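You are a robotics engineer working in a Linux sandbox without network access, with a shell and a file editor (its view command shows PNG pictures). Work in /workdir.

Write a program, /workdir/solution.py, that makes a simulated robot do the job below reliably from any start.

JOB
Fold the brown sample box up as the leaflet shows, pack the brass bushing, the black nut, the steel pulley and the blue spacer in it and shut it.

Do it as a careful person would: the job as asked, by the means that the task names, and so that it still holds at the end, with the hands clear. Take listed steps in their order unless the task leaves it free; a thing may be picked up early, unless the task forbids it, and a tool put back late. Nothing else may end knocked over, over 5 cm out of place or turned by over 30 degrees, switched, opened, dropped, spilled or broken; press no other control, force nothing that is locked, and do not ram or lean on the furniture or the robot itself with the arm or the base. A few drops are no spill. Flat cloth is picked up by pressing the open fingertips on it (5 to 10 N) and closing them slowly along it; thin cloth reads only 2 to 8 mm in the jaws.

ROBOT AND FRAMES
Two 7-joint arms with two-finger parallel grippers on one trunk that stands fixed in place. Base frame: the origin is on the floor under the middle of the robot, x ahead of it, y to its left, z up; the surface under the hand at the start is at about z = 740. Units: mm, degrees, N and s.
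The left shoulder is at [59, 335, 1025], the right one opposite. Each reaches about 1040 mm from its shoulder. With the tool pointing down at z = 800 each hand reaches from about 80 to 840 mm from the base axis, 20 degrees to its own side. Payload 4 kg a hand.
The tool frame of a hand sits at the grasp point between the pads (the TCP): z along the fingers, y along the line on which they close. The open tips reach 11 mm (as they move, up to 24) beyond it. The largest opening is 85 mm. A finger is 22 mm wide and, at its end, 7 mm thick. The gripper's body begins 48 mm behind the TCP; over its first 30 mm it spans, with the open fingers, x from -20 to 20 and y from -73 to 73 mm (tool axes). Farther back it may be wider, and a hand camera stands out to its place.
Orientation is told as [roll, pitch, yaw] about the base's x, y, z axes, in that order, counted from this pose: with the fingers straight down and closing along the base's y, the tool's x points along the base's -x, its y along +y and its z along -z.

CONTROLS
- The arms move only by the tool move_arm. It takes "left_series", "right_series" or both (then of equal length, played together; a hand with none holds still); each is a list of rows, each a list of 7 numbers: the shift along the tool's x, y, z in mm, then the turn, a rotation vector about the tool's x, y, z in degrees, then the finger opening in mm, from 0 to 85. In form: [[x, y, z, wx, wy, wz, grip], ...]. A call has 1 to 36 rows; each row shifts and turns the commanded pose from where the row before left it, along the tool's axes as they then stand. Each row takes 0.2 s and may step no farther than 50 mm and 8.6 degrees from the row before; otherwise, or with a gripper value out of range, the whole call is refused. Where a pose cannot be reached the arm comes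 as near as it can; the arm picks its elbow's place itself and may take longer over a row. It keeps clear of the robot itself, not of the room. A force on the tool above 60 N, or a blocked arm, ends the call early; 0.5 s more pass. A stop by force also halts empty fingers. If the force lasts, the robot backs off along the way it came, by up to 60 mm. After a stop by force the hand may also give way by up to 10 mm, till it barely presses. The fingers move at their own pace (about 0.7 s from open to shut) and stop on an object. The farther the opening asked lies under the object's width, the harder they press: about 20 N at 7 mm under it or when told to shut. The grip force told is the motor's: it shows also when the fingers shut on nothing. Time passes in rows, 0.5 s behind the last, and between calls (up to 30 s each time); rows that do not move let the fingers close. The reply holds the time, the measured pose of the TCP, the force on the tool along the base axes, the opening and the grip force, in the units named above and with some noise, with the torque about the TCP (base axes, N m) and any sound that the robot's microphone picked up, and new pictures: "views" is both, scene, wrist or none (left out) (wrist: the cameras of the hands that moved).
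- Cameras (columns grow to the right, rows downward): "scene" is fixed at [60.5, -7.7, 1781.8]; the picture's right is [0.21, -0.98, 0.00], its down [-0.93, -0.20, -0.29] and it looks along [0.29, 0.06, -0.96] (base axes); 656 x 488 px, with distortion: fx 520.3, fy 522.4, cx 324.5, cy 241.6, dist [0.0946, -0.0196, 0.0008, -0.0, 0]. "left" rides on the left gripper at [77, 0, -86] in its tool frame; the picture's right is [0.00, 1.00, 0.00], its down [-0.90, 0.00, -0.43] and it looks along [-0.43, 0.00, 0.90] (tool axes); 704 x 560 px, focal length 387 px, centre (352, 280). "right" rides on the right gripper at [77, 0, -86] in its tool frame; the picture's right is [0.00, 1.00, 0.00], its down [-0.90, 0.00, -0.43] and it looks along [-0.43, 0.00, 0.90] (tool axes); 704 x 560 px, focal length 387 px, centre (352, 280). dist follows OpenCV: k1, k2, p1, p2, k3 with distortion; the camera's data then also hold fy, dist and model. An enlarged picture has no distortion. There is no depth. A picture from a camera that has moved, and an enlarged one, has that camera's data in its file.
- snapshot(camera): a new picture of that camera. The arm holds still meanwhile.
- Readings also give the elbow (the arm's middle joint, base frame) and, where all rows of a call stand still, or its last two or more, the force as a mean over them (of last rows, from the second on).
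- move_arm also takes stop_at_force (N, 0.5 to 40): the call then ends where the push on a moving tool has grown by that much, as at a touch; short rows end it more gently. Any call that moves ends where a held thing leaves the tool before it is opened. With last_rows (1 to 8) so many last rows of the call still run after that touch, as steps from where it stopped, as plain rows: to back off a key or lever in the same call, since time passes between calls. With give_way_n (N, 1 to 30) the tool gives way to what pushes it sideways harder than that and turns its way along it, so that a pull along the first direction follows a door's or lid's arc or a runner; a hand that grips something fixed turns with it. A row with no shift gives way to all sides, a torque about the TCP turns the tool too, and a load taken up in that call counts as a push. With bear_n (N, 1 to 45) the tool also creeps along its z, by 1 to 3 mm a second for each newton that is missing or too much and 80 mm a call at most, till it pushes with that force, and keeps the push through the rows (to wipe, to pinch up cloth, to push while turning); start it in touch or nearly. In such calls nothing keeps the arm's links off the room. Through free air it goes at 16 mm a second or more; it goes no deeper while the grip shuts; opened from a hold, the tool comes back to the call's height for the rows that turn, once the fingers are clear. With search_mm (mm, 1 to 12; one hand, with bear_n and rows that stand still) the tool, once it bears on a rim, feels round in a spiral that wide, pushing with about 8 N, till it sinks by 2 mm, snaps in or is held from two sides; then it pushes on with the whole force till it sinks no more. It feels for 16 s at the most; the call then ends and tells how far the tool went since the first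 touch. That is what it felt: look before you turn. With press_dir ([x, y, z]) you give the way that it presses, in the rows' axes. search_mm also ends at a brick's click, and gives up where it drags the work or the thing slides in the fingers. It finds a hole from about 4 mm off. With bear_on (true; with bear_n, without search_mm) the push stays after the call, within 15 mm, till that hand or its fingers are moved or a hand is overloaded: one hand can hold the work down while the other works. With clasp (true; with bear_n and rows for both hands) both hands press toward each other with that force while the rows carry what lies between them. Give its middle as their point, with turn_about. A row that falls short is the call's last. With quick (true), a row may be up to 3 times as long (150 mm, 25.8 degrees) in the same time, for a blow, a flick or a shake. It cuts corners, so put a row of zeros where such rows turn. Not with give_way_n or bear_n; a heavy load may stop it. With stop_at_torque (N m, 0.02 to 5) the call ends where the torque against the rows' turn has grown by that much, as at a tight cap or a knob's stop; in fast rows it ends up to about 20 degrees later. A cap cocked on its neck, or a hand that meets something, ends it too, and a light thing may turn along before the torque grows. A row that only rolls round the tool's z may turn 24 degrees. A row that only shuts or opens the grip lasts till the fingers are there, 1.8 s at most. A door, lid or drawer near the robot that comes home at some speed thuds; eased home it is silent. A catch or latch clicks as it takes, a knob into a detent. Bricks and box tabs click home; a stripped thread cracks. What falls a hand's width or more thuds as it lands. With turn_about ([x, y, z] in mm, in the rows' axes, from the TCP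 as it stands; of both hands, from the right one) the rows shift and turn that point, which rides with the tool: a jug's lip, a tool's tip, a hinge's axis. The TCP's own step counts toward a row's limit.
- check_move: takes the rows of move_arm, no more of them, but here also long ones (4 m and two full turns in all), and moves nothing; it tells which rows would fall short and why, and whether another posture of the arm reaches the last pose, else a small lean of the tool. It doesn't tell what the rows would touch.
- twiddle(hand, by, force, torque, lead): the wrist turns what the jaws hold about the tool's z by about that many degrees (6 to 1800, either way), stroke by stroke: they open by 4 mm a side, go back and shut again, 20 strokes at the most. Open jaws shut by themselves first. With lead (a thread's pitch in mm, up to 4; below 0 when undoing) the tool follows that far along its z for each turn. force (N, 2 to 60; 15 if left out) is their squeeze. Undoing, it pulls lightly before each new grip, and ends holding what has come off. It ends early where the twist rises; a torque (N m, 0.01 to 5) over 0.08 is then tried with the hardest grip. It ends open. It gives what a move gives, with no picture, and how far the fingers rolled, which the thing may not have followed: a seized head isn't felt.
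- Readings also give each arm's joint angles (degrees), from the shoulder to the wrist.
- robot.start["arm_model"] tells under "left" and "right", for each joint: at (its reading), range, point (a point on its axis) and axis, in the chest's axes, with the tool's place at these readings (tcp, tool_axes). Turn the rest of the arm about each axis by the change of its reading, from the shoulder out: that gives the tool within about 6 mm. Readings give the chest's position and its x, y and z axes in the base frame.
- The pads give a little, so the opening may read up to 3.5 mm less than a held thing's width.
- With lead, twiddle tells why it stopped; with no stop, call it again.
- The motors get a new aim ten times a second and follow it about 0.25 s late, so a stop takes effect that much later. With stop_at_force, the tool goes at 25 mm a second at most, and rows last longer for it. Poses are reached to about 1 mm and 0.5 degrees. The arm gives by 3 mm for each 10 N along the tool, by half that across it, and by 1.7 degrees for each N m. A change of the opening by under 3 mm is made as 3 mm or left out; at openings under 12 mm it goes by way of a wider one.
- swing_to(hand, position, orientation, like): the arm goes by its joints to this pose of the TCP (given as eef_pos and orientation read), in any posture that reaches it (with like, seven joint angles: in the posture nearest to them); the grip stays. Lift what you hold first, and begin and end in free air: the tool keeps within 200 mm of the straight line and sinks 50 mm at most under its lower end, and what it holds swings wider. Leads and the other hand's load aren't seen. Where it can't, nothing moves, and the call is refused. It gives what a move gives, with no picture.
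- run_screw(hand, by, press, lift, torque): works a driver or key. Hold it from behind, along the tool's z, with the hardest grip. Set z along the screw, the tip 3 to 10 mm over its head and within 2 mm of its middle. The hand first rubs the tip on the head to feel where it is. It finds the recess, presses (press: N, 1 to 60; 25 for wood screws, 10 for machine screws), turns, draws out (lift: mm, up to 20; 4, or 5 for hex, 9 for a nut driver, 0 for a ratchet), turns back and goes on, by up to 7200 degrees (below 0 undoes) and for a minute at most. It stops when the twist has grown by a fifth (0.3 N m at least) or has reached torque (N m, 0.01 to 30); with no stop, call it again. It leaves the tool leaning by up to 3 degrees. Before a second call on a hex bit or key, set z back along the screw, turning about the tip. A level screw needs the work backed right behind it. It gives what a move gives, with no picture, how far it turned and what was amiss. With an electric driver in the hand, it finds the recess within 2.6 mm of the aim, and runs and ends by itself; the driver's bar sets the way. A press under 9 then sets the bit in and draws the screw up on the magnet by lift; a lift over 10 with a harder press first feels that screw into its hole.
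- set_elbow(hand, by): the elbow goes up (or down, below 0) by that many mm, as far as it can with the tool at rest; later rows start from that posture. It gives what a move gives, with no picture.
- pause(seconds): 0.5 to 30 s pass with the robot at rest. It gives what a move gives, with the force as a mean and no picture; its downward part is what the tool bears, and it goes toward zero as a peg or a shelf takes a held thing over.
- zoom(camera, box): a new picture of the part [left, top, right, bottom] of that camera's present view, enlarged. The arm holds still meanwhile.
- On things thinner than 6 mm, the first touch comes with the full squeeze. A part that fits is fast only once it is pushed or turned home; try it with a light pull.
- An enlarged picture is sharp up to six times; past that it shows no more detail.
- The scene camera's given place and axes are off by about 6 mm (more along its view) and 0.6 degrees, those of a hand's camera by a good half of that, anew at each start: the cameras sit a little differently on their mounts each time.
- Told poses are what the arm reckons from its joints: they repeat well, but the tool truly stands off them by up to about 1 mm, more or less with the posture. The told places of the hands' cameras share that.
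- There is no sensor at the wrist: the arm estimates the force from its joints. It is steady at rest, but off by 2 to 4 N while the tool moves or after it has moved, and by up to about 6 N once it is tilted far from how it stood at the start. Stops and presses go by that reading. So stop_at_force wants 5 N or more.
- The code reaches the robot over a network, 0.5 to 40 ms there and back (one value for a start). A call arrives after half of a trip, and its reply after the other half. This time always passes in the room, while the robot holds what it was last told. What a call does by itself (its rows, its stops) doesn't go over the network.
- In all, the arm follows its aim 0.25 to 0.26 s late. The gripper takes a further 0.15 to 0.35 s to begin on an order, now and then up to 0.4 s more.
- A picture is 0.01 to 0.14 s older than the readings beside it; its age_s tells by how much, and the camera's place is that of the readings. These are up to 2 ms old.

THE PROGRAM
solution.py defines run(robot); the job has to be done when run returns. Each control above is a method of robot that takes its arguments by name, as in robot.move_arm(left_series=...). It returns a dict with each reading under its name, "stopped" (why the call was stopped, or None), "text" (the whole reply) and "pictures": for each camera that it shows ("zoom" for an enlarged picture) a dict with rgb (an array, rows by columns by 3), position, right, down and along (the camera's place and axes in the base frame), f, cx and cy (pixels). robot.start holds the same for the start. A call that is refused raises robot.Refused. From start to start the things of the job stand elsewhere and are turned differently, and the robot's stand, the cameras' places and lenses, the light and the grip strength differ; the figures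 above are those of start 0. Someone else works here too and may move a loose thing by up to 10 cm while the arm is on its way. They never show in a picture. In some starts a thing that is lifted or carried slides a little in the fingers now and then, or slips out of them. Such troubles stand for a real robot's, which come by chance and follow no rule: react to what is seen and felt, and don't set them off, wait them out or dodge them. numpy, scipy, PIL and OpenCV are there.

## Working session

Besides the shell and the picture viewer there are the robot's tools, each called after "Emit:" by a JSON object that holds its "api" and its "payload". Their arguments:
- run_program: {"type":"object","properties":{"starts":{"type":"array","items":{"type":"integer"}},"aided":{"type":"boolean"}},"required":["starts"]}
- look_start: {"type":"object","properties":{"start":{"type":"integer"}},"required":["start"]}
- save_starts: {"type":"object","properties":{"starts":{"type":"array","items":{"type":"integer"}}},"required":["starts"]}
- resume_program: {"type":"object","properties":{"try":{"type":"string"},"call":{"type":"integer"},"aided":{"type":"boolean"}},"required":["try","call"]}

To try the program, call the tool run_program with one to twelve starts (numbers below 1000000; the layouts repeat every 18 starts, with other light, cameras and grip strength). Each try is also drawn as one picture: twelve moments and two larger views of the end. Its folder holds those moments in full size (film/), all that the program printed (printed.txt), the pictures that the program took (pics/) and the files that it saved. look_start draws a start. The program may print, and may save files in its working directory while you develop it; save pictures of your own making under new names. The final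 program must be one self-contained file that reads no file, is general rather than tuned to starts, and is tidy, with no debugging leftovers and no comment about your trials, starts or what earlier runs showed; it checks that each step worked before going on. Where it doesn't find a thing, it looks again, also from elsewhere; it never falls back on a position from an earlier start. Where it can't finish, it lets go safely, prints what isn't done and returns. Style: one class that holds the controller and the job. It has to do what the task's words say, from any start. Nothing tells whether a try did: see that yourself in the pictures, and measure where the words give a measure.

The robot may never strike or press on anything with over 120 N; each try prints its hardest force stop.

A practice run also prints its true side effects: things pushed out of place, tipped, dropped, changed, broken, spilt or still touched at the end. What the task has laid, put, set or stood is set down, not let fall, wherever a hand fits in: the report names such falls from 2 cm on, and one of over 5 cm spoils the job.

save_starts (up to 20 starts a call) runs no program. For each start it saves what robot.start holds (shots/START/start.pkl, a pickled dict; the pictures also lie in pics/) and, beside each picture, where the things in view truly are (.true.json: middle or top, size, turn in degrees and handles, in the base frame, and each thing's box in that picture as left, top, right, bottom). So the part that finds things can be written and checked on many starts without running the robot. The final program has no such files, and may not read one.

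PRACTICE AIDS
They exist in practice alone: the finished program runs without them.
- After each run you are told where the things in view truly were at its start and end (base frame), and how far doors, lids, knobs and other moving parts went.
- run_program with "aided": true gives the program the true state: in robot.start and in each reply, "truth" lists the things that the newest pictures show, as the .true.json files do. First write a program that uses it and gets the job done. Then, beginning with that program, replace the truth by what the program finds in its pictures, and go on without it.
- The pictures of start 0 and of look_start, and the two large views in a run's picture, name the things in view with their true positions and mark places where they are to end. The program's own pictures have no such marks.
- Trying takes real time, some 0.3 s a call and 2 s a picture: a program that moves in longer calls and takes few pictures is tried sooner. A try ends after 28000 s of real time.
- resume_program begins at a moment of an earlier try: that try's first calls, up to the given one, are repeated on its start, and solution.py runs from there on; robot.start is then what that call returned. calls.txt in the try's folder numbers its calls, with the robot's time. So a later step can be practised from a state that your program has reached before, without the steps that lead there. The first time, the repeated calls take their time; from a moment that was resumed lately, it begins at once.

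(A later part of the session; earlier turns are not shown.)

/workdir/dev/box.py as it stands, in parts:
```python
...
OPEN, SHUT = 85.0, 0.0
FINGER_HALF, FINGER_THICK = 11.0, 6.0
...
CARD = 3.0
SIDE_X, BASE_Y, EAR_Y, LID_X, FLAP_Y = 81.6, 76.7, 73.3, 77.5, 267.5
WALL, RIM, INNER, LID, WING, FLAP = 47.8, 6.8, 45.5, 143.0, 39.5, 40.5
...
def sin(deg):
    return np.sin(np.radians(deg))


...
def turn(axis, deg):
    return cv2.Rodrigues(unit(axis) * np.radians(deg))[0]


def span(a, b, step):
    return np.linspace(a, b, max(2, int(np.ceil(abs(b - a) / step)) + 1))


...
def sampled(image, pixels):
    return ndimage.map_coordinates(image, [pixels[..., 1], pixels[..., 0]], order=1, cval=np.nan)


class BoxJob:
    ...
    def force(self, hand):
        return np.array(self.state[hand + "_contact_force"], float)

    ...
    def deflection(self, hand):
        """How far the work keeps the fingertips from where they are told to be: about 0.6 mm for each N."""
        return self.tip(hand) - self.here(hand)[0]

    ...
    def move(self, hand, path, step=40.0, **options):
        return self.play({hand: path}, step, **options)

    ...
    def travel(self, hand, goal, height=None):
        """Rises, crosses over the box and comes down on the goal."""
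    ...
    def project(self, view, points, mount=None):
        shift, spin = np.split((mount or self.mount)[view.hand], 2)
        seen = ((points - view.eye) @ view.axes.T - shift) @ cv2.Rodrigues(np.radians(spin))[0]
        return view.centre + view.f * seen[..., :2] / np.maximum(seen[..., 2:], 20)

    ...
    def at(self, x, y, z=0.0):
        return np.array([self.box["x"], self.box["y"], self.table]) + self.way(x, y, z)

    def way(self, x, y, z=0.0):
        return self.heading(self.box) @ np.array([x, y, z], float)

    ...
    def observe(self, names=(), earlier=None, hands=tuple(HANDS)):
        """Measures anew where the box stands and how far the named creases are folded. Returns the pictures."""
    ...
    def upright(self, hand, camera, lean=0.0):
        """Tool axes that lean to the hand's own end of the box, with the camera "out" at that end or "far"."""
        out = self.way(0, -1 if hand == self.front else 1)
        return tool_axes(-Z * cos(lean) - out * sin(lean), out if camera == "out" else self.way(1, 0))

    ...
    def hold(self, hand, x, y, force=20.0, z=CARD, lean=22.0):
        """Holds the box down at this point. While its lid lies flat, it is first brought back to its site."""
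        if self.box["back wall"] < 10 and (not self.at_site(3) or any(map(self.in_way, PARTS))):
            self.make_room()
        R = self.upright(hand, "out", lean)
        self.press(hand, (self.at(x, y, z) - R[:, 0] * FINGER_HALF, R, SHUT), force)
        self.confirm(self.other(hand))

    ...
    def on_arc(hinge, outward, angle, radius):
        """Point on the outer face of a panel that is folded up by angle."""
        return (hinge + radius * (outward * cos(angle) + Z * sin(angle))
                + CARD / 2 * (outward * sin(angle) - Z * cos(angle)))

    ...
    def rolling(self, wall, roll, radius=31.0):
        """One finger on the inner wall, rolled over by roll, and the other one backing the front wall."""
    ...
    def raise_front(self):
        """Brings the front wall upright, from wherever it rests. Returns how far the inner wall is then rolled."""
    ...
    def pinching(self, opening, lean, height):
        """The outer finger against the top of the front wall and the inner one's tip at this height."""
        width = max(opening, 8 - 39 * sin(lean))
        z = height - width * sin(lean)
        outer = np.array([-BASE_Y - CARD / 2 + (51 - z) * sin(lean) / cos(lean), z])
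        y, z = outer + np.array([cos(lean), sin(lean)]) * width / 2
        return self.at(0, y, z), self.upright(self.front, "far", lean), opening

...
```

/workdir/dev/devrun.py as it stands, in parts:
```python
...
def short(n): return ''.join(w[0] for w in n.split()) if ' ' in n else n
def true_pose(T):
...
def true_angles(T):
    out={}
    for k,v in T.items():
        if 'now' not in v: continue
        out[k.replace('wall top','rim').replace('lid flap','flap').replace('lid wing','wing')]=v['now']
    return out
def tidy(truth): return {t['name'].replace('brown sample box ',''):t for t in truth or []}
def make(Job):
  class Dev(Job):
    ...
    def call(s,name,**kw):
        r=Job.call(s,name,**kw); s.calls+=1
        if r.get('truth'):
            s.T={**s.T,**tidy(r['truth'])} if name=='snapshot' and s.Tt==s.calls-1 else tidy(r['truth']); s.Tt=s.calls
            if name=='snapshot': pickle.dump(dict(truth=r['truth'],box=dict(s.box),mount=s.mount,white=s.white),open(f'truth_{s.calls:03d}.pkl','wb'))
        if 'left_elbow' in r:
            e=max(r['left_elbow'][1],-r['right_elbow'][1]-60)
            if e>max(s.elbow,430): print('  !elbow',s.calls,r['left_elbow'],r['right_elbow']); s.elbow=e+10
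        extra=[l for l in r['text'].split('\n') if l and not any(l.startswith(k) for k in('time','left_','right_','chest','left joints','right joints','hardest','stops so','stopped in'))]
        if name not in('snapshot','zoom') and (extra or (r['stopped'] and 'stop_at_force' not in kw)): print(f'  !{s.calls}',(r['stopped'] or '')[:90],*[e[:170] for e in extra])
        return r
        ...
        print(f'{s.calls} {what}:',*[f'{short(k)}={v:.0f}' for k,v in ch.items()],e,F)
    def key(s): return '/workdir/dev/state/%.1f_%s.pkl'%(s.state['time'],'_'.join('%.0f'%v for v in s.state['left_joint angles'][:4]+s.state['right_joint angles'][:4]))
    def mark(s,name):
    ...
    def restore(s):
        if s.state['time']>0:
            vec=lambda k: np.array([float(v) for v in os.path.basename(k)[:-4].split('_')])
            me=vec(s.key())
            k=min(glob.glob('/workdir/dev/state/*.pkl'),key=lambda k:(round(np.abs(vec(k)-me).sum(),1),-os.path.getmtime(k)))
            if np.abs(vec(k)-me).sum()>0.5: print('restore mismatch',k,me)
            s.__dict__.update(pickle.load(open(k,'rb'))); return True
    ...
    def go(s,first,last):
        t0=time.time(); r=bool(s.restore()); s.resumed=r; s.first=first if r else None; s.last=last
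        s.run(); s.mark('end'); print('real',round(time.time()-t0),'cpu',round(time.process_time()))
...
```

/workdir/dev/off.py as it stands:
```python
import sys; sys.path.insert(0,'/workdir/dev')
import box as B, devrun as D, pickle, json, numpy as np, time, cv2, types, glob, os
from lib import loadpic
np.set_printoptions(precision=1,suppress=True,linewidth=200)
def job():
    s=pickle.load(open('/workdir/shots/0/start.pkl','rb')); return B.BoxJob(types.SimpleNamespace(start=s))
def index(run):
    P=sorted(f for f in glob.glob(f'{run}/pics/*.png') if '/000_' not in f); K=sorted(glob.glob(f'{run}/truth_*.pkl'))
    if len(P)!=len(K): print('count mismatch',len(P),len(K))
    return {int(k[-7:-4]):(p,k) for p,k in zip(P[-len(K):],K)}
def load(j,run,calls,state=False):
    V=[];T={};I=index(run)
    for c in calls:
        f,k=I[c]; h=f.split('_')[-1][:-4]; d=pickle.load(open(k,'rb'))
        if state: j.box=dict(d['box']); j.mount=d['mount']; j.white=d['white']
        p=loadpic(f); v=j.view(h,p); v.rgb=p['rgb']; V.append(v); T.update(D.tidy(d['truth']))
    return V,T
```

```bash
cd /workdir; python - <<'E'
s=open('dev/devrun.py').read()
s=s.replace("        t0=time.time(); r=bool","        if not os.path.exists('/workdir/dev/LOUD'): sys.stdout=open('log.txt','w',buffering=1)\n        t0=time.time(); r=bool")
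open('dev/devrun.py','w').write(s)
E
cat > solution.py <<'E'
import sys; sys.path.insert(0,'/workdir/dev')
import box, devrun, numpy as np
from box import *
class J(box.BoxJob):
    def show(s,what):
        s.call('snapshot',camera='scene'); A=devrun.true_angles(s.T)
        print(s.calls,what,{devrun.short(k):round(v) for k,v in A.items() if any(w in k for w in('front','rim','inner','side'))},s.deflection(s.front),s.state[s.front+'_width'])
    def roll_front(self):
        hand = self.front
        self.hold(self.back, 0, 30, 28)
        rolled = self.raise_front(); self.show('raised')
        for a,b in zip((0,30,50,70,90,110,130),(30,50,70,90,110,130,155)):
            self.move(hand, [self.rolling(np.interp(r, [45, 80, 120, 150], [90, 88, 88, 90]), r) for r in span(a, b, 4)], step=10)
            self.show(b)
        for stage in (32, -8, 8), (26, -8, 10), (21.5, -10, 12), (17.5, -14, 14), (12.5, -14, 15), (15.5, -14, 13):
            self.move(hand, [self.pinching(*stage)]*5, step=3); self.show(stage)
        self.move(hand, [self.pinching(15.5, -14 + 6 * t, 13 - 4 * t) for t in span(0, 1, 0.06)]); self.show('off')
def run(robot):
    s=devrun.make(J)(robot); s.restore(); s.roll_front()
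E
```

```text
(no output)
```

Emit:
{"api": "resume_program", "payload": {"try": "061_start19", "call": 231, "aided": true}}

```text
start 19: the program ran to its end; ended at 580 s after 41 calls; force stops 0; side effects: sample box is still touched; sample box front is still touched; picture: runs/062_start19/film.png
truly, at the start (base frame, mm): brown sample box middle [494.0, 105.0, 741.0], turned -177.0 degrees; brass bushing middle [532.0, 311.0, 750.0], turned -109.0 degrees; brown sample box inside top [494.0, 104.0, 743.0], turned -177.0 degrees; black nut middle [417.0, 313.0, 748.0], turned -1.0 degrees; steel pulley middle [374.0, -336.0, 749.0], turned -69.0 degrees; blue spacer middle [512.0, -312.0, 749.0], turned 151.0 degrees; brown sample box lid flap middle [508.0, -181.0, 741.0], turned to 0.0 degrees (shut 90.0, open 0.0); brown sample box lid middle [504.0, -91.0, 741.0], turned to 0.0 degrees (shut 90.0, open 0.0); brown sample box inner wall middle [487.0, 260.0, 741.0], turned to 0.0 degrees (shut 90.0, open 0.0); brown sample box wall top middle [488.0, 233.0, 741.0], turned to -0.0 degrees (shut 90.0, open 0.0); brown sample box right lid wing middle [408.0, -98.0, 741.0], turned to 0.0 degrees (shut 90.0, open 0.0); brown sample box left lid wing middle [599.0, -89.0, 741.0], turned to 0.0 degrees (shut 90.0, open 0.0); brown sample box front wall middle [489.0, 206.0, 741.0], turned to -0.0 degrees (shut 90.0, open 0.0); brown sample box left front ear middle [594.0, 213.0, 741.0], turned to -0.0 degrees (shut 90.0, open 0.0); brown sample box right front ear middle [384.0, 203.0, 741.0], turned to -0.0 degrees (shut 90.0, open 0.0); brown sample box back wall middle [499.0, 5.0, 741.0], turned to -0.0 degrees (shut 90.0,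 open 0.0)
truly, at the end (base frame, mm): brown sample box middle [444.0, 33.0, 741.0], turned -180.0 degrees; brass bushing middle [533.0, 348.0, 750.0], turned -108.0 degrees; brown sample box inside top [444.0, 32.0, 743.0], turned -180.0 degrees; black nut middle [413.0, 340.0, 748.0], turned -1.0 degrees; steel pulley middle [374.0, -336.0, 749.0], turned -69.0 degrees; blue spacer middle [512.0, -345.0, 749.0], turned 152.0 degrees; brown sample box inner wall middle [444.0, 103.0, 767.0], turned to 99.0 degrees (shut 90.0, open 0.0); brown sample box front wall middle [444.0, 110.0, 766.0], turned to 89.9 degrees (shut 90.0, open 0.0); brown sample box wall top middle [444.0, 106.0, 790.0], turned to 80.0 degrees (shut 90.0, open 0.0); brown sample box right front ear middle [391.0, 107.0, 766.0], turned to 89.6 degrees (shut 90.0, open 0.0); brown sample box left front ear middle [496.0, 107.0, 766.0], turned to 89.6 degrees (shut 90.0, open 0.0); brown sample box left back ear middle [499.0, -38.0, 766.0], turned to 93.2 degrees (shut 90.0, open 0.0); brown sample box right back ear middle [389.0, -39.0, 766.0], turned to 92.7 degrees (shut 90.0, open 0.0); brown sample box back wall middle [444.0, -68.0, 741.0], turned to 0.2 degrees (shut 90.0, open 0.0); brown sample box left side middle [526.0, 33.0, 766.0], turned to 89.3 degrees (shut 90.0, open 0.0); brown sample box right side middle [362.0, 33.0, 766.0], turned to 89.2 degrees (shut 90.0, open 0.0)
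truly, parts that move: brown sample box lid flap turns from 90 (shut) to 0 (open) degrees: 0 at the start, 0 to 0.2 on the way, 0.1 at the end; brown sample box lid turns from 90 (shut) to 0 (open) degrees: 0 at the start, -0.1 to 0 on the way, -0.1 at the end; brown sample box inner wall turns from 90 (shut) to 0 (open) degrees: 0 at the start, -0.7 to 101.1 on the way, 99 at the end; brown sample box wall top turns from 90 (shut) to 0 (open) degrees: -0 at the start, -0 to 97.1 on the way, 80 at the end; brown sample box right lid wing turns from 90 (shut) to 0 (open) degrees: 0 at the start, 0 to 0.2 on the way, 0.2 at the end; brown sample box left lid wing turns from 90 (shut) to 0 (open) degrees: 0 at the start, 0 to 0.3 on the way, 0.2 at the end; brown sample box front wall turns from 90 (shut) to 0 (open) degrees: -0 at the start, -0 to 91.4 on the way, 89.9 at the end; brown sample box left front ear turns from 90 (shut) to 0 (open) degrees: -0 at the start, -45.4 to 155.3 on the way, 89.6 at the end
237 press 14.1 tip -1.7:  r[-7 -4 27]
243 raised {'iw': 7, 'rim': 35, 'fw': 70, 'ls': 82, 'rs': 84, 'rfe': 93, 'lfe': 92} [-0.1 -0.7  0.4] 0.0
245 30 {'iw': 6, 'rim': 33, 'fw': 84, 'rfe': 93, 'ls': 82, 'lfe': 92, 'rs': 84} [-0.2 -0.8  0.5] 20.7
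247 50 {'iw': 7, 'rim': 36, 'fw': 91, 'rfe': 93, 'lfe': 94, 'ls': 82, 'rs': 84} [-0.3 -0.3  0.6] 35.6
249 70 {'rim': 49, 'iw': 10, 'fw': 91, 'lfe': 98, 'rfe': 103, 'ls': 82, 'rs': 84} [0.3 0.1 0.4] 44.9
251 90 {'rim': 57, 'iw': 20, 'fw': 91, 'rfe': 102, 'lfe': 99, 'ls': 83, 'rs': 84} [ 0.1 -0.3  1.8] 42.3
253 110 {'rim': 59, 'iw': 38, 'fw': 91, 'rfe': 98, 'lfe': 98, 'ls': 85, 'rs': 85} [ 0.5 -0.9  3.9] 36.8
255 130 {'rim': 70, 'iw': 52, 'fw': 91, 'rfe': 94, 'lfe': 94, 'ls': 87, 'rs': 87} [ 0.1 -0.9  2.1] 32.0
257 155 {'rim': 97, 'iw': 53, 'fw': 89, 'rfe': 90, 'lfe': 90, 'ls': 90, 'rs': 90} [0.3 0.3 1.9] 22.3
259 (32, -8, 8) {'iw': 58, 'fw': 89, 'rim': 97, 'rfe': 90, 'lfe': 90, 'ls': 90, 'rs': 90} [ 0.2 -0.2  0.7] 32.9
261 (26, -8, 10) {'iw': 80, 'fw': 91, 'rim': 82, 'rfe': 92, 'lfe': 92, 'ls': 90, 'rs': 90} [ 0.2 -1.4 -0.2] 25.3
  !262 stopped in row 6 (left hand): the held thing left the tool; the commanded pose is now the 
264 (21.5, -10, 12) {'iw': 101, 'rim': 78, 'fw': 90, 'rfe': 90, 'lfe': 90, 'ls': 89, 'rs': 89} [-0.3  0.   0.2] 21.2
266 (17.5, -14, 14) {'rim': 79, 'iw': 100, 'fw': 90, 'rfe': 90, 'lfe': 90, 'ls': 89, 'rs': 89} [-0.  -0.7  0.2] 17.7
  !267  heard: click, click
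268 (12.5, -14, 15) {'rim': 79, 'iw': 101, 'fw': 90, 'rfe': 90, 'lfe': 90, 'ls': 89, 'rs': 89} [-0.2 -0.7  0. ] 15.6
270 (15.5, -14, 13) {'rim': 80, 'iw': 101, 'fw': 90, 'rfe': 90, 'lfe': 90, 'ls': 89, 'rs': 89} [ 0.4 -0.7 -0.1] 16.3
272 off {'iw': 99, 'fw': 90, 'rim': 80, 'rfe': 90, 'lfe': 90, 'ls': 89, 'rs': 89} [-0.2 -0.4  0.3] 15.6
```

```bash
cd /workdir; for r in 057_start2 057_start8 057_start13 061_start32 061_start19 061_start27 061_start22 061_start24 061_start25; do echo "--- $r"; awk '/== folding the far side/{p=1} /== bending/{p=0} p' runs/$r/printed.txt | grep "lifted\|folded\|seen.*[fn]s:\|seen.*be:\|Interr" | sed 's/err\[[^]]*\]//; s/[lr]\[[^]]*\]//g; s/^[0-9]* //; s/seen [0-9.]*//; s/[a-z]*e[:=][-0-9/nan]*//g' | tr -s ' ' | tr '\n' '|' | cut -c1-420; echo; done
```

```text
--- 057_start2
lifted 5.3: ls=48 |folded: ls=156 | fs:90/90 : ls=90 |Interrupted while folding the near stopped in row 4 (left hand): the force on the tool passed its limit at 60 N (the readings are from after the stop); the commanded pose is now the measured one| ns:3/1 : |Interrupted while folding the near stopped in row 4 (left hand): the force on the tool passed its limit at 60 N (the readings are from after the stop); the comm

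--- 057_start8
lifted 4.8: ls=48 |folded: ls=151 | fs:88/nan : |lifted 9.4: rs=42 |folded: rs=152 | ns:89/89 : rs=89 | : rs=84 ls=83 |

--- 057_start13
lifted 4.3: ls=47 |folded: ls=157 | fs:91/91 : ls=91 |lifted 6.5: rs=41 |folded: rs=154 | ns:90/90 : rs=90 | : rs=84 ls=85 |

--- 061_start32
lifted 6.0: rs=48 |folded: rs=148 | fs:87/86 : rs=86 |lifted 9.2: ls=42 |folded: ls=154 | ns:90/90 : ls=90 | fs:81/81 ns:85/85: ls=85 rs=81 | fs:82/82 ns:86/86: |

--- 061_start19
lifted 6.6: ls=52 |folded: ls=151 | fs:88/88 : ls=88 |lifted 10.9: rs=42 |folded: rs=151 | ns:89/88 : rs=88 | fs:84/83 ns:84/84: rs=84 ls=83 | fs:82/82 ns:85/84: ls=82 |

--- 061_start27
lifted 4.1: rs=48 |folded: rs=152 | fs:89/nan : |lifted 10.4: ls=42 |folded: ls=152 | ns:89/88 : ls=88 | fs:84/nan ns:83/83: ls=83 | fs:85/nan ns:84/84: |

--- 061_start22
lifted 5.2: ls=48 |folded: ls=152 | fs:88/88 : ls=88 |lifted 9.6: rs=41 |folded: rs=154 | ns:90/90 : rs=90 | fs:83/83 ns:85/85: rs=85 ls=83 | fs:85/84 ns:87/86: |

--- 061_start24
lifted 4.6: ls=48 |folded: ls=156 | fs:90/90 : ls=90 |lifted 8.7: rs=41 |folded: rs=153 | ns:89/89 : rs=89 | fs:84/84 ns:84/84: rs=84 ls=84 | fs:86/86 ns:86/86: rs=86 ls=86 |

--- 061_start25
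lifted 7.3: ls=51 |folded: ls=154 | fs:90/89 : ls=89 |lifted 12.6: |folded: | ns:1/0 : |lifted 20.3: |folded: | ns:36/0 : |folded: | ns:1/1 : |lifted 13.0: rs=3 |folded: rs=155 | ns:91/91 : rs=91 | fs:84/83 ns:86/85: rs=85 ls=83 | fs:85/85 ns:87/87: ls=85 |
```

```bash
cd /workdir; awk '/== folding the far side/{p=1} /== folding the back ears/{p=0} p' runs/061_start25/printed.txt | cut -c1-150; for s in 27 32 19 22 24 25; do echo "--- $s"; awk '/== folding the far side/{exit} 1' runs/061_start$s/printed.txt | grep "edge\|==\|Inter\|!" | sed 's/ t=.*//; s/== //; s/setting the [a-z]* //; s/ aside//; s/: err.*//' | tr '\n' '|' | cut -c1-400; echo; done
```

```text
== folding the far side @127 t=226
132 press 16.5 tip -1.0:  l[-6  5 40]
137 given 1.0: ls=2  l[-6  4 40] r[19  1 -2]
139 lifted 7.3: ls=51  l[-6  3 40] r[11  0  4]
144 folded: ls=154 lbe=-55 lfe=-55  l[-6  3 40] r[3 0 9]
151 seen 0.98 fs:90/89 ffe:-26/-26 fbe:-26/nan: lfe=-26 ls=89 err[ 0.3 -0.2 -0.3] 
== folding the near side @151 t=292
157 press 18.3 tip -0.8: lbe=-26  l[-8  5 37]
162 given -1.1:  l[-6  5 35] r[-20   1   5]
164 lifted 12.6:  l[-3  3 33]
169 folded:  l[-1  2 32]
176 seen 1.00 ns:1/0 nfe:-0/0 nbe:-0/nan: err[ 0.1 -0.5 -0.1] 
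== folding the near side @176 t=363
182 press 18.3 tip -0.7:  l[-9  6 37]
187 given 3.3:  l[-4  3 35] r[-17  -1   8]
189 lifted 20.3:  l[ 2  1 33]
194 folded:  l[ 3  1 32]
201 seen 0.92 ns:36/0 nfe:-4/0 nbe:-14/nan: err[ 0.4 -0.2  0. ] 
== folding the near side @201 t=434
== sliding the blank @201 t=434
206 press 4.3 tip -0.4:  l[-2  1  9]
212 press 4.3 tip -1.0:  l[-2  0 10] r[-2  0  7]
220 seen 0.90 : err[ 0.3  0.1 -0.1] 
226 press 18.6 tip -0.7:  l[-9  5 38]
227 confirm 0.89 0.3:  l[-9  5 38]
233 folded:  l[-7  4 38]
240 seen 0.98 ns:1/1 nfe:0/0 nbe:-0/nan: err[ 0.1 -0.2 -0.2] 
== folding the near side @240 t=523
== setting the brass bushing aside @240 t=523
243   part hing 1.13 [ 1.5 -2. ]
245   part hing 1.0 [ 0.5 -1.5]
248 width 25.5:  
252 down 4.3 w 25.1:  
255   part hing 0.95 [ 1.5 -1. ]
259 seen 0.99 : err[ 0.3 -0.3 -0.1] 
265 press 18.8 tip -1.0:  l[-10   5  39]
270 given -1.6:  l[-8  4 37] r[-21  -2   3]
272 lifted 13.0: rs=3  l[-1  4 34]
277 folded: rs=155 rbe=-61 rfe=-61  l[ 1  2 34] r[-4  0  8]
284 seen 1.00 ns:91/91 nfe:-31/-31 nbe:-32/-31: rfe=-31 rs=91 rbe=-31 err[ 0.4  0.1 -0.3] 
--- 27
18 edge 292.0 far 704.0 site 462.0 [1.37, 1.13, 1.01, 0.98]:  |nut @18|  !28 stopped in row 6 (left hand): the held thing left the tool; the commanded pose is now the |Interrupted while nut: the black nut is not in the fingers|nut @37|spacer @72|sliding the blank @91|

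--- 32
18 edge 292.0 far 748.0 site 462.0 [1.18, 1.14, 1.09, 0.87]:  |bushing @18|pulley @37|sliding the blank @56|

--- 19
  !elbow 1 [255.0, 470.1, 1370.9] [264.0, -391.9, 1387.9]|18 edge 244.0 far 652.0 site 430.0 [1.21, 1.1, 1.08, 0.9]:  |bushing @18|nut @37|spacer @56|sliding the blank @75|

--- 22
18 edge 196.0 far 596.0 site 394.0 [1.39, 1.28, 1.09, 1.03]:  |pulley @18|sliding the blank @37|

--- 24
  !elbow 1 [200.9, 431.9, 1407.9] [285.0, -363.0, 1379.0]|18 edge 196.0 far 628.0 site 426.0 [1.26, 1.07, 0.98, 0.69]:  |pulley @18|spacer @37|sliding the blank @56|bushing @75|Interrupted while bushing: it has moved|nut @86|sliding the blank @105|

--- 25
  !elbow 1 [218.0, 431.1, 1402.0] [276.0, -392.0, 1380.9]|18 edge 292.0 far 612.0 site 410.0 [1.31, 1.18, 1.01, 0.81]:  |bushing @18|  !28 stopped in row 4 (left hand): the held thing left the tool; the commanded pose is now the |Interrupted while bushing: the brass bushing is not in the fingers|bushing @37|nut @55|  !64 stopped in row 2 (left hand): the held thing left the tool; the commanded pos
```

```bash
cd /workdir; cat > solution.py <<'E'
import sys; sys.path.insert(0,'/workdir/dev')
import box, devrun, numpy as np
from box import *
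def run(robot):
    s=devrun.make(box.BoxJob)(robot); s.restore(); s.note=lambda w:0; s.compare=lambda *a:0; s.part_note=lambda *a:0
    for lean,per,squeeze,wait in ((0,3,13,0),(7,3,13,0),(0,11,13,0),(0,3,17,0),(-4,3,13,0),(0,1.5,13,0),(14,3,13,0)):
        s.box['near side']=0
        s.hold(s.front,35,-25,38)
        hand,hinge,outward,length=s.back,s.at(-SIDE_X,-12,CARD/2),s.way(-1,0),WALL
        R=turn(np.cross(Z,outward),lean)@s.upright(hand,'far')
        pose=lambda p:(p-R[:,0]*FINGER_HALF,R,SHUT)
        arc = lambda angle, inward: pose(s.on_arc(hinge, outward, angle, length) - outward * inward - Z * 2.5)
        given = lambda: squeeze - s.deflection(hand) @ outward
        s.travel(hand, pose(s.on_arc(hinge, outward, 0, length + 8) + Z * (8+22*abs(sin(lean)))))
        s.move(hand, [arc(0, -8), arc(0, squeeze)], step=3)
        g=given(); squeeze += 2 * np.clip(g, 0, 5)
        s.move(hand, [arc(0, squeeze)], step=3); d0=s.deflection(hand); f0=s.force(hand)
        s.move(hand, [arc(a, squeeze) for a in span(0, 13, np.degrees(per / length))], step=12)
        s.call('snapshot',camera='scene'); A=devrun.true_angles(s.T)
        print('R',lean,per,round(squeeze,1),'given',round(g,1),d0,f0,'->',A.get('right side'),s.deflection(hand),s.force(hand),'hold',s.deflection(s.front))
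        s.move(hand,[arc(6,squeeze),arc(4,-10)],step=6)
        s.observe()
E
```

```text
(no output)
```

Emit:
{"api": "resume_program", "payload": {"try": "061_start25", "call": 151, "aided": true}}

```text
start 25: the program crashed; ended at 470 s after 75 calls; force stops 1, the hardest at 60 N; side effects: sample box is still touched; picture: runs/063_start25/film.png
truly, at the start (base frame, mm): brown sample box middle [492.0, 53.0, 741.0], turned 176.0 degrees; brass bushing middle [339.0, 261.0, 750.0], turned -23.0 degrees; brown sample box inside top [492.0, 51.0, 743.0], turned 176.0 degrees; black nut middle [549.0, 292.0, 748.0], turned 130.0 degrees; steel pulley middle [474.0, -336.0, 749.0], turned 35.0 degrees; blue spacer middle [635.0, -339.0, 749.0], turned 59.0 degrees; brown sample box lid flap middle [470.0, -233.0, 741.0], turned to 0.0 degrees (shut 90.0, open 0.0); brown sample box lid middle [477.0, -143.0, 741.0], turned to 0.0 degrees (shut 90.0, open 0.0); brown sample box left lid wing middle [572.0, -153.0, 741.0], turned to 0.0 degrees (shut 90.0, open 0.0); brown sample box inner wall middle [504.0, 208.0, 741.0], turned to 0.0 degrees (shut 90.0, open 0.0); brown sample box wall top middle [502.0, 181.0, 741.0], turned to -0.0 degrees (shut 90.0, open 0.0); brown sample box front wall middle [500.0, 154.0, 741.0], turned to -0.0 degrees (shut 90.0, open 0.0); brown sample box right lid wing middle [382.0, -138.0, 741.0], turned to 0.0 degrees (shut 90.0, open 0.0); brown sample box back wall middle [484.0, -47.0, 741.0], turned to -0.0 degrees (shut 90.0, open 0.0); brown sample box right front ear middle [395.0, 163.0, 741.0], turned to -0.0 degrees (shut 90.0, open 0.0); brown sample box left back ear middle [590.0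, -55.0, 741.0], turned to 0.0 degrees (shut 90.0, open 0.0)
truly, at the end (base frame, mm): brown sample box middle [434.0, 37.0, 741.0], turned 179.0 degrees; brass bushing middle [359.0, 314.0, 750.0], turned -10.0 degrees; brown sample box inside top [433.0, 35.0, 743.0], turned 179.0 degrees; steel pulley middle [474.0, -336.0, 749.0], turned 35.0 degrees; blue spacer middle [635.0, -339.0, 749.0], turned 59.0 degrees; brown sample box right side middle [328.0, 39.0, 742.0], turned to 0.1 degrees (shut 90.0, open 0.0); brown sample box left side middle [515.0, 35.0, 766.0], turned to 88.9 degrees (shut 90.0, open 0.0); brown sample box front wall middle [436.0, 137.0, 742.0], turned to 0.1 degrees (shut 90.0, open 0.0); brown sample box left front ear middle [530.0, 134.0, 765.0], turned to -25.5 degrees (shut 90.0, open 0.0); brown sample box right front ear middle [330.0, 141.0, 742.0], turned to 0.1 degrees (shut 90.0, open 0.0); brown sample box wall top middle [436.0, 165.0, 742.0], turned to 0.7 degrees (shut 90.0, open 0.0); brown sample box right back ear middle [326.0, -61.0, 742.0], turned to 0.4 degrees (shut 90.0, open 0.0); brown sample box back wall middle [431.0, -64.0, 742.0], turned to 0.1 degrees (shut 90.0, open 0.0); brown sample box inner wall middle [437.0, 192.0, 742.0], turned to -0.0 degrees (shut 90.0, open 0.0); brown sample box left back ear middle [525.0, -63.0, 765.0], turned to -25.6 degrees (shut 90.0, open 0.0); brown sample box right lid wing middle [334.0, -161.0, 742.0], turned to 0.2 degrees (shut 90.0, open 0.0)
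truly, parts that move: brown sample box lid flap turns from 90 (shut) to 0 (open) degrees: 0 at the start, 0 to 0.2 on the way, 0.2 at the end; brown sample box lid turns from 90 (shut) to 0 (open) degrees: 0 at the start, -0.2 to 0.1 on the way, -0.2 at the end; brown sample box left lid wing turns from 90 (shut) to 0 (open) degrees: 0 at the start, 0 to 0.4 on the way, 0.4 at the end; brown sample box inner wall turns from 90 (shut) to 0 (open) degrees: 0 at the start, 0 to 0 on the way, -0 at the end; brown sample box wall top turns from 90 (shut) to 0 (open) degrees: -0 at the start, -0 to 0.8 on the way, 0.7 at the end; brown sample box front wall turns from 90 (shut) to 0 (open) degrees: -0 at the start, -0 to 0.1 on the way, 0.1 at the end; brown sample box right lid wing turns from 90 (shut) to 0 (open) degrees: 0 at the start, 0 to 0.3 on the way, 0.2 at the end; brown sample box back wall turns from 90 (shut) to 0 (open) degrees: -0 at the start, -0.2 to 0.2 on the way, 0.1 at the end
R 0 3 13.0 given -1.0 [-13.9   0.4  -0.2] [-18.9   0.3   2.8] -> 1.0 [-0.1 -0.3 -0.6] [ 0.4  1.3 -1.7] hold [ 6.2 -1.2 18.4]
R 7 3 13.0 given -6.2 [-19.3  -0.5   0.5] [-29.8  -2.6   9.6] -> 0.0 [-20.4  -0.6  -9. ] [-26.8   3.   -7.5] hold [ 0.2 -0.7 17.4]
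R 0 11 13.0 given -7.5 [-20.5   0.4  -0.3] [-27.9  -1.6   5.4] -> 0.4 [ 1.3 -0.  -0.5] [ 4.2 -1.1  1.9] hold [ 2.  -0.5 17.6]
  !226 stopped in row 4 (left hand): the force on the tool passed its limit at 60 N (the readings
Traceback (most recent call last):
  File "solution.py", line 17, in run
    s.move(hand, [arc(0, squeeze)], step=3); d0=s.deflection(hand); f0=s.force(hand)
    ~~~~~~^^^^^^^^^^^^^^^^^^^^^^^^^^^^^^^^^
  File "/workdir/dev/box.py", line 206, in move
    return self.play({hand: path}, step, **options)
           ~~~~~~~~~^^^^^^^^^^^^^^^^^^^^^^^^^^^^^^^
  File "/workdir/dev/box.py", line 200, in play
    raise InterruptedError(stopped)
InterruptedError: stopped in row 4 (left hand): the force on the tool passed its limit at 60 N (the readings are from after the stop); the commanded pose is now the measured one
```

```bash
cd /workdir/dev; cat > t14.py <<'E'
from off import *
j=job()
for run in ('061_start25','061_start19','061_start22'):
    r='/workdir/runs/'+run; V,T=load(j,r,[17,18],True); j.mount=pickle.load(open(r+'/truth_021.pkl','rb'))['mount']
    V,T=load(j,r,[11,12])
    for v,y in zip(V,(330,-400)):
        xs=np.arange(150,330,1.); P=np.stack([xs,0*xs+y,0*xs+740.3],-1); L=B.sampled(v.light,j.project(v,P))
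        print(run,y,xs[np.nanargmax(np.diff(L))]+.5)
d=pickle.load(open('/workdir/runs/061_start25/truth_151.pkl','rb')); print(D.true_pose(D.tidy(d['truth'])))
for i in range(18):
    T={}
    for c in('scene','left','right'): T.update(D.tidy(json.load(open(f'/workdir/shots/{i}/pics/000_{c}.true.json'))['things']))
    s=pickle.load(open(f'/workdir/shots/{i}/start.pkl','rb')); p=s['pictures']['scene']
    xs=np.arange(120,420,2.); E=[]
    for y in (-450,-400,400,450,-350,350):
        P=np.stack([xs,0*xs+y,0*xs+740.3],-1)-p['position']; A=np.array([p['right'],p['down'],p['along']]); q=P@A.T; u=q[:,:2]/q[:,2:]; u=u*(1+.09*(u**2).sum(1,keepdims=True))*p['f']+[p['cx'],p['cy']]
        L=B.sampled(p['rgb'].mean(2),u); 
        if np.isfinite(L).sum()>20: E.append(xs[np.nanargmax(L[3:]-L[:-3])]+3)
    L=T.get('leaflet'); print(i,np.median(E),L and (L['centre'][:2],L['yaw'],round(L['centre'][0]-97-215*abs(np.sin(np.radians(L['yaw']+90))))))
E
python t14.py
```

```text
061_start25 330 158.5Traceback (most recent call last):
  File "/workdir/dev/t14.py", line 8, in <module>
    print(run,y,xs[np.nanargmax(np.diff(L))]+.5)
                   ~~~~~~~~~~~~^^^^^^^^^^^^
    raise ValueError("All-NaN slice encountered")
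ValueError: All-NaN slice encountered
```

```bash
cd /workdir; wc dev/box.py; cat dev/go.sh; cat dev/build.py
```

```text
 1131  7176 60399 dev/box.py
#!/bin/bash
# usage: go.sh [first step text] [last step text]   (first only matters when resuming)
cat > /workdir/solution.py <<F
import sys; sys.path.insert(0,'/workdir/dev')
import box, devrun
def run(robot):
    devrun.make(box.BoxJob)(robot).go("$1","$2")
F
"""writes /workdir/solution.py from box.py without the development hooks"""
import re, ast
out=[l for l in open('/workdir/dev/box.py').read().split('\n')
     if not re.match(r'\s*self\.(note|peek|mark|compare|part_note|last_score)\b',l) and not l.endswith('# dev')]
src='\n'.join(out); ast.parse(src); open('/workdir/solution.py','w').write(src); print(len(out),'lines, longest',max(map(len,out)))
```

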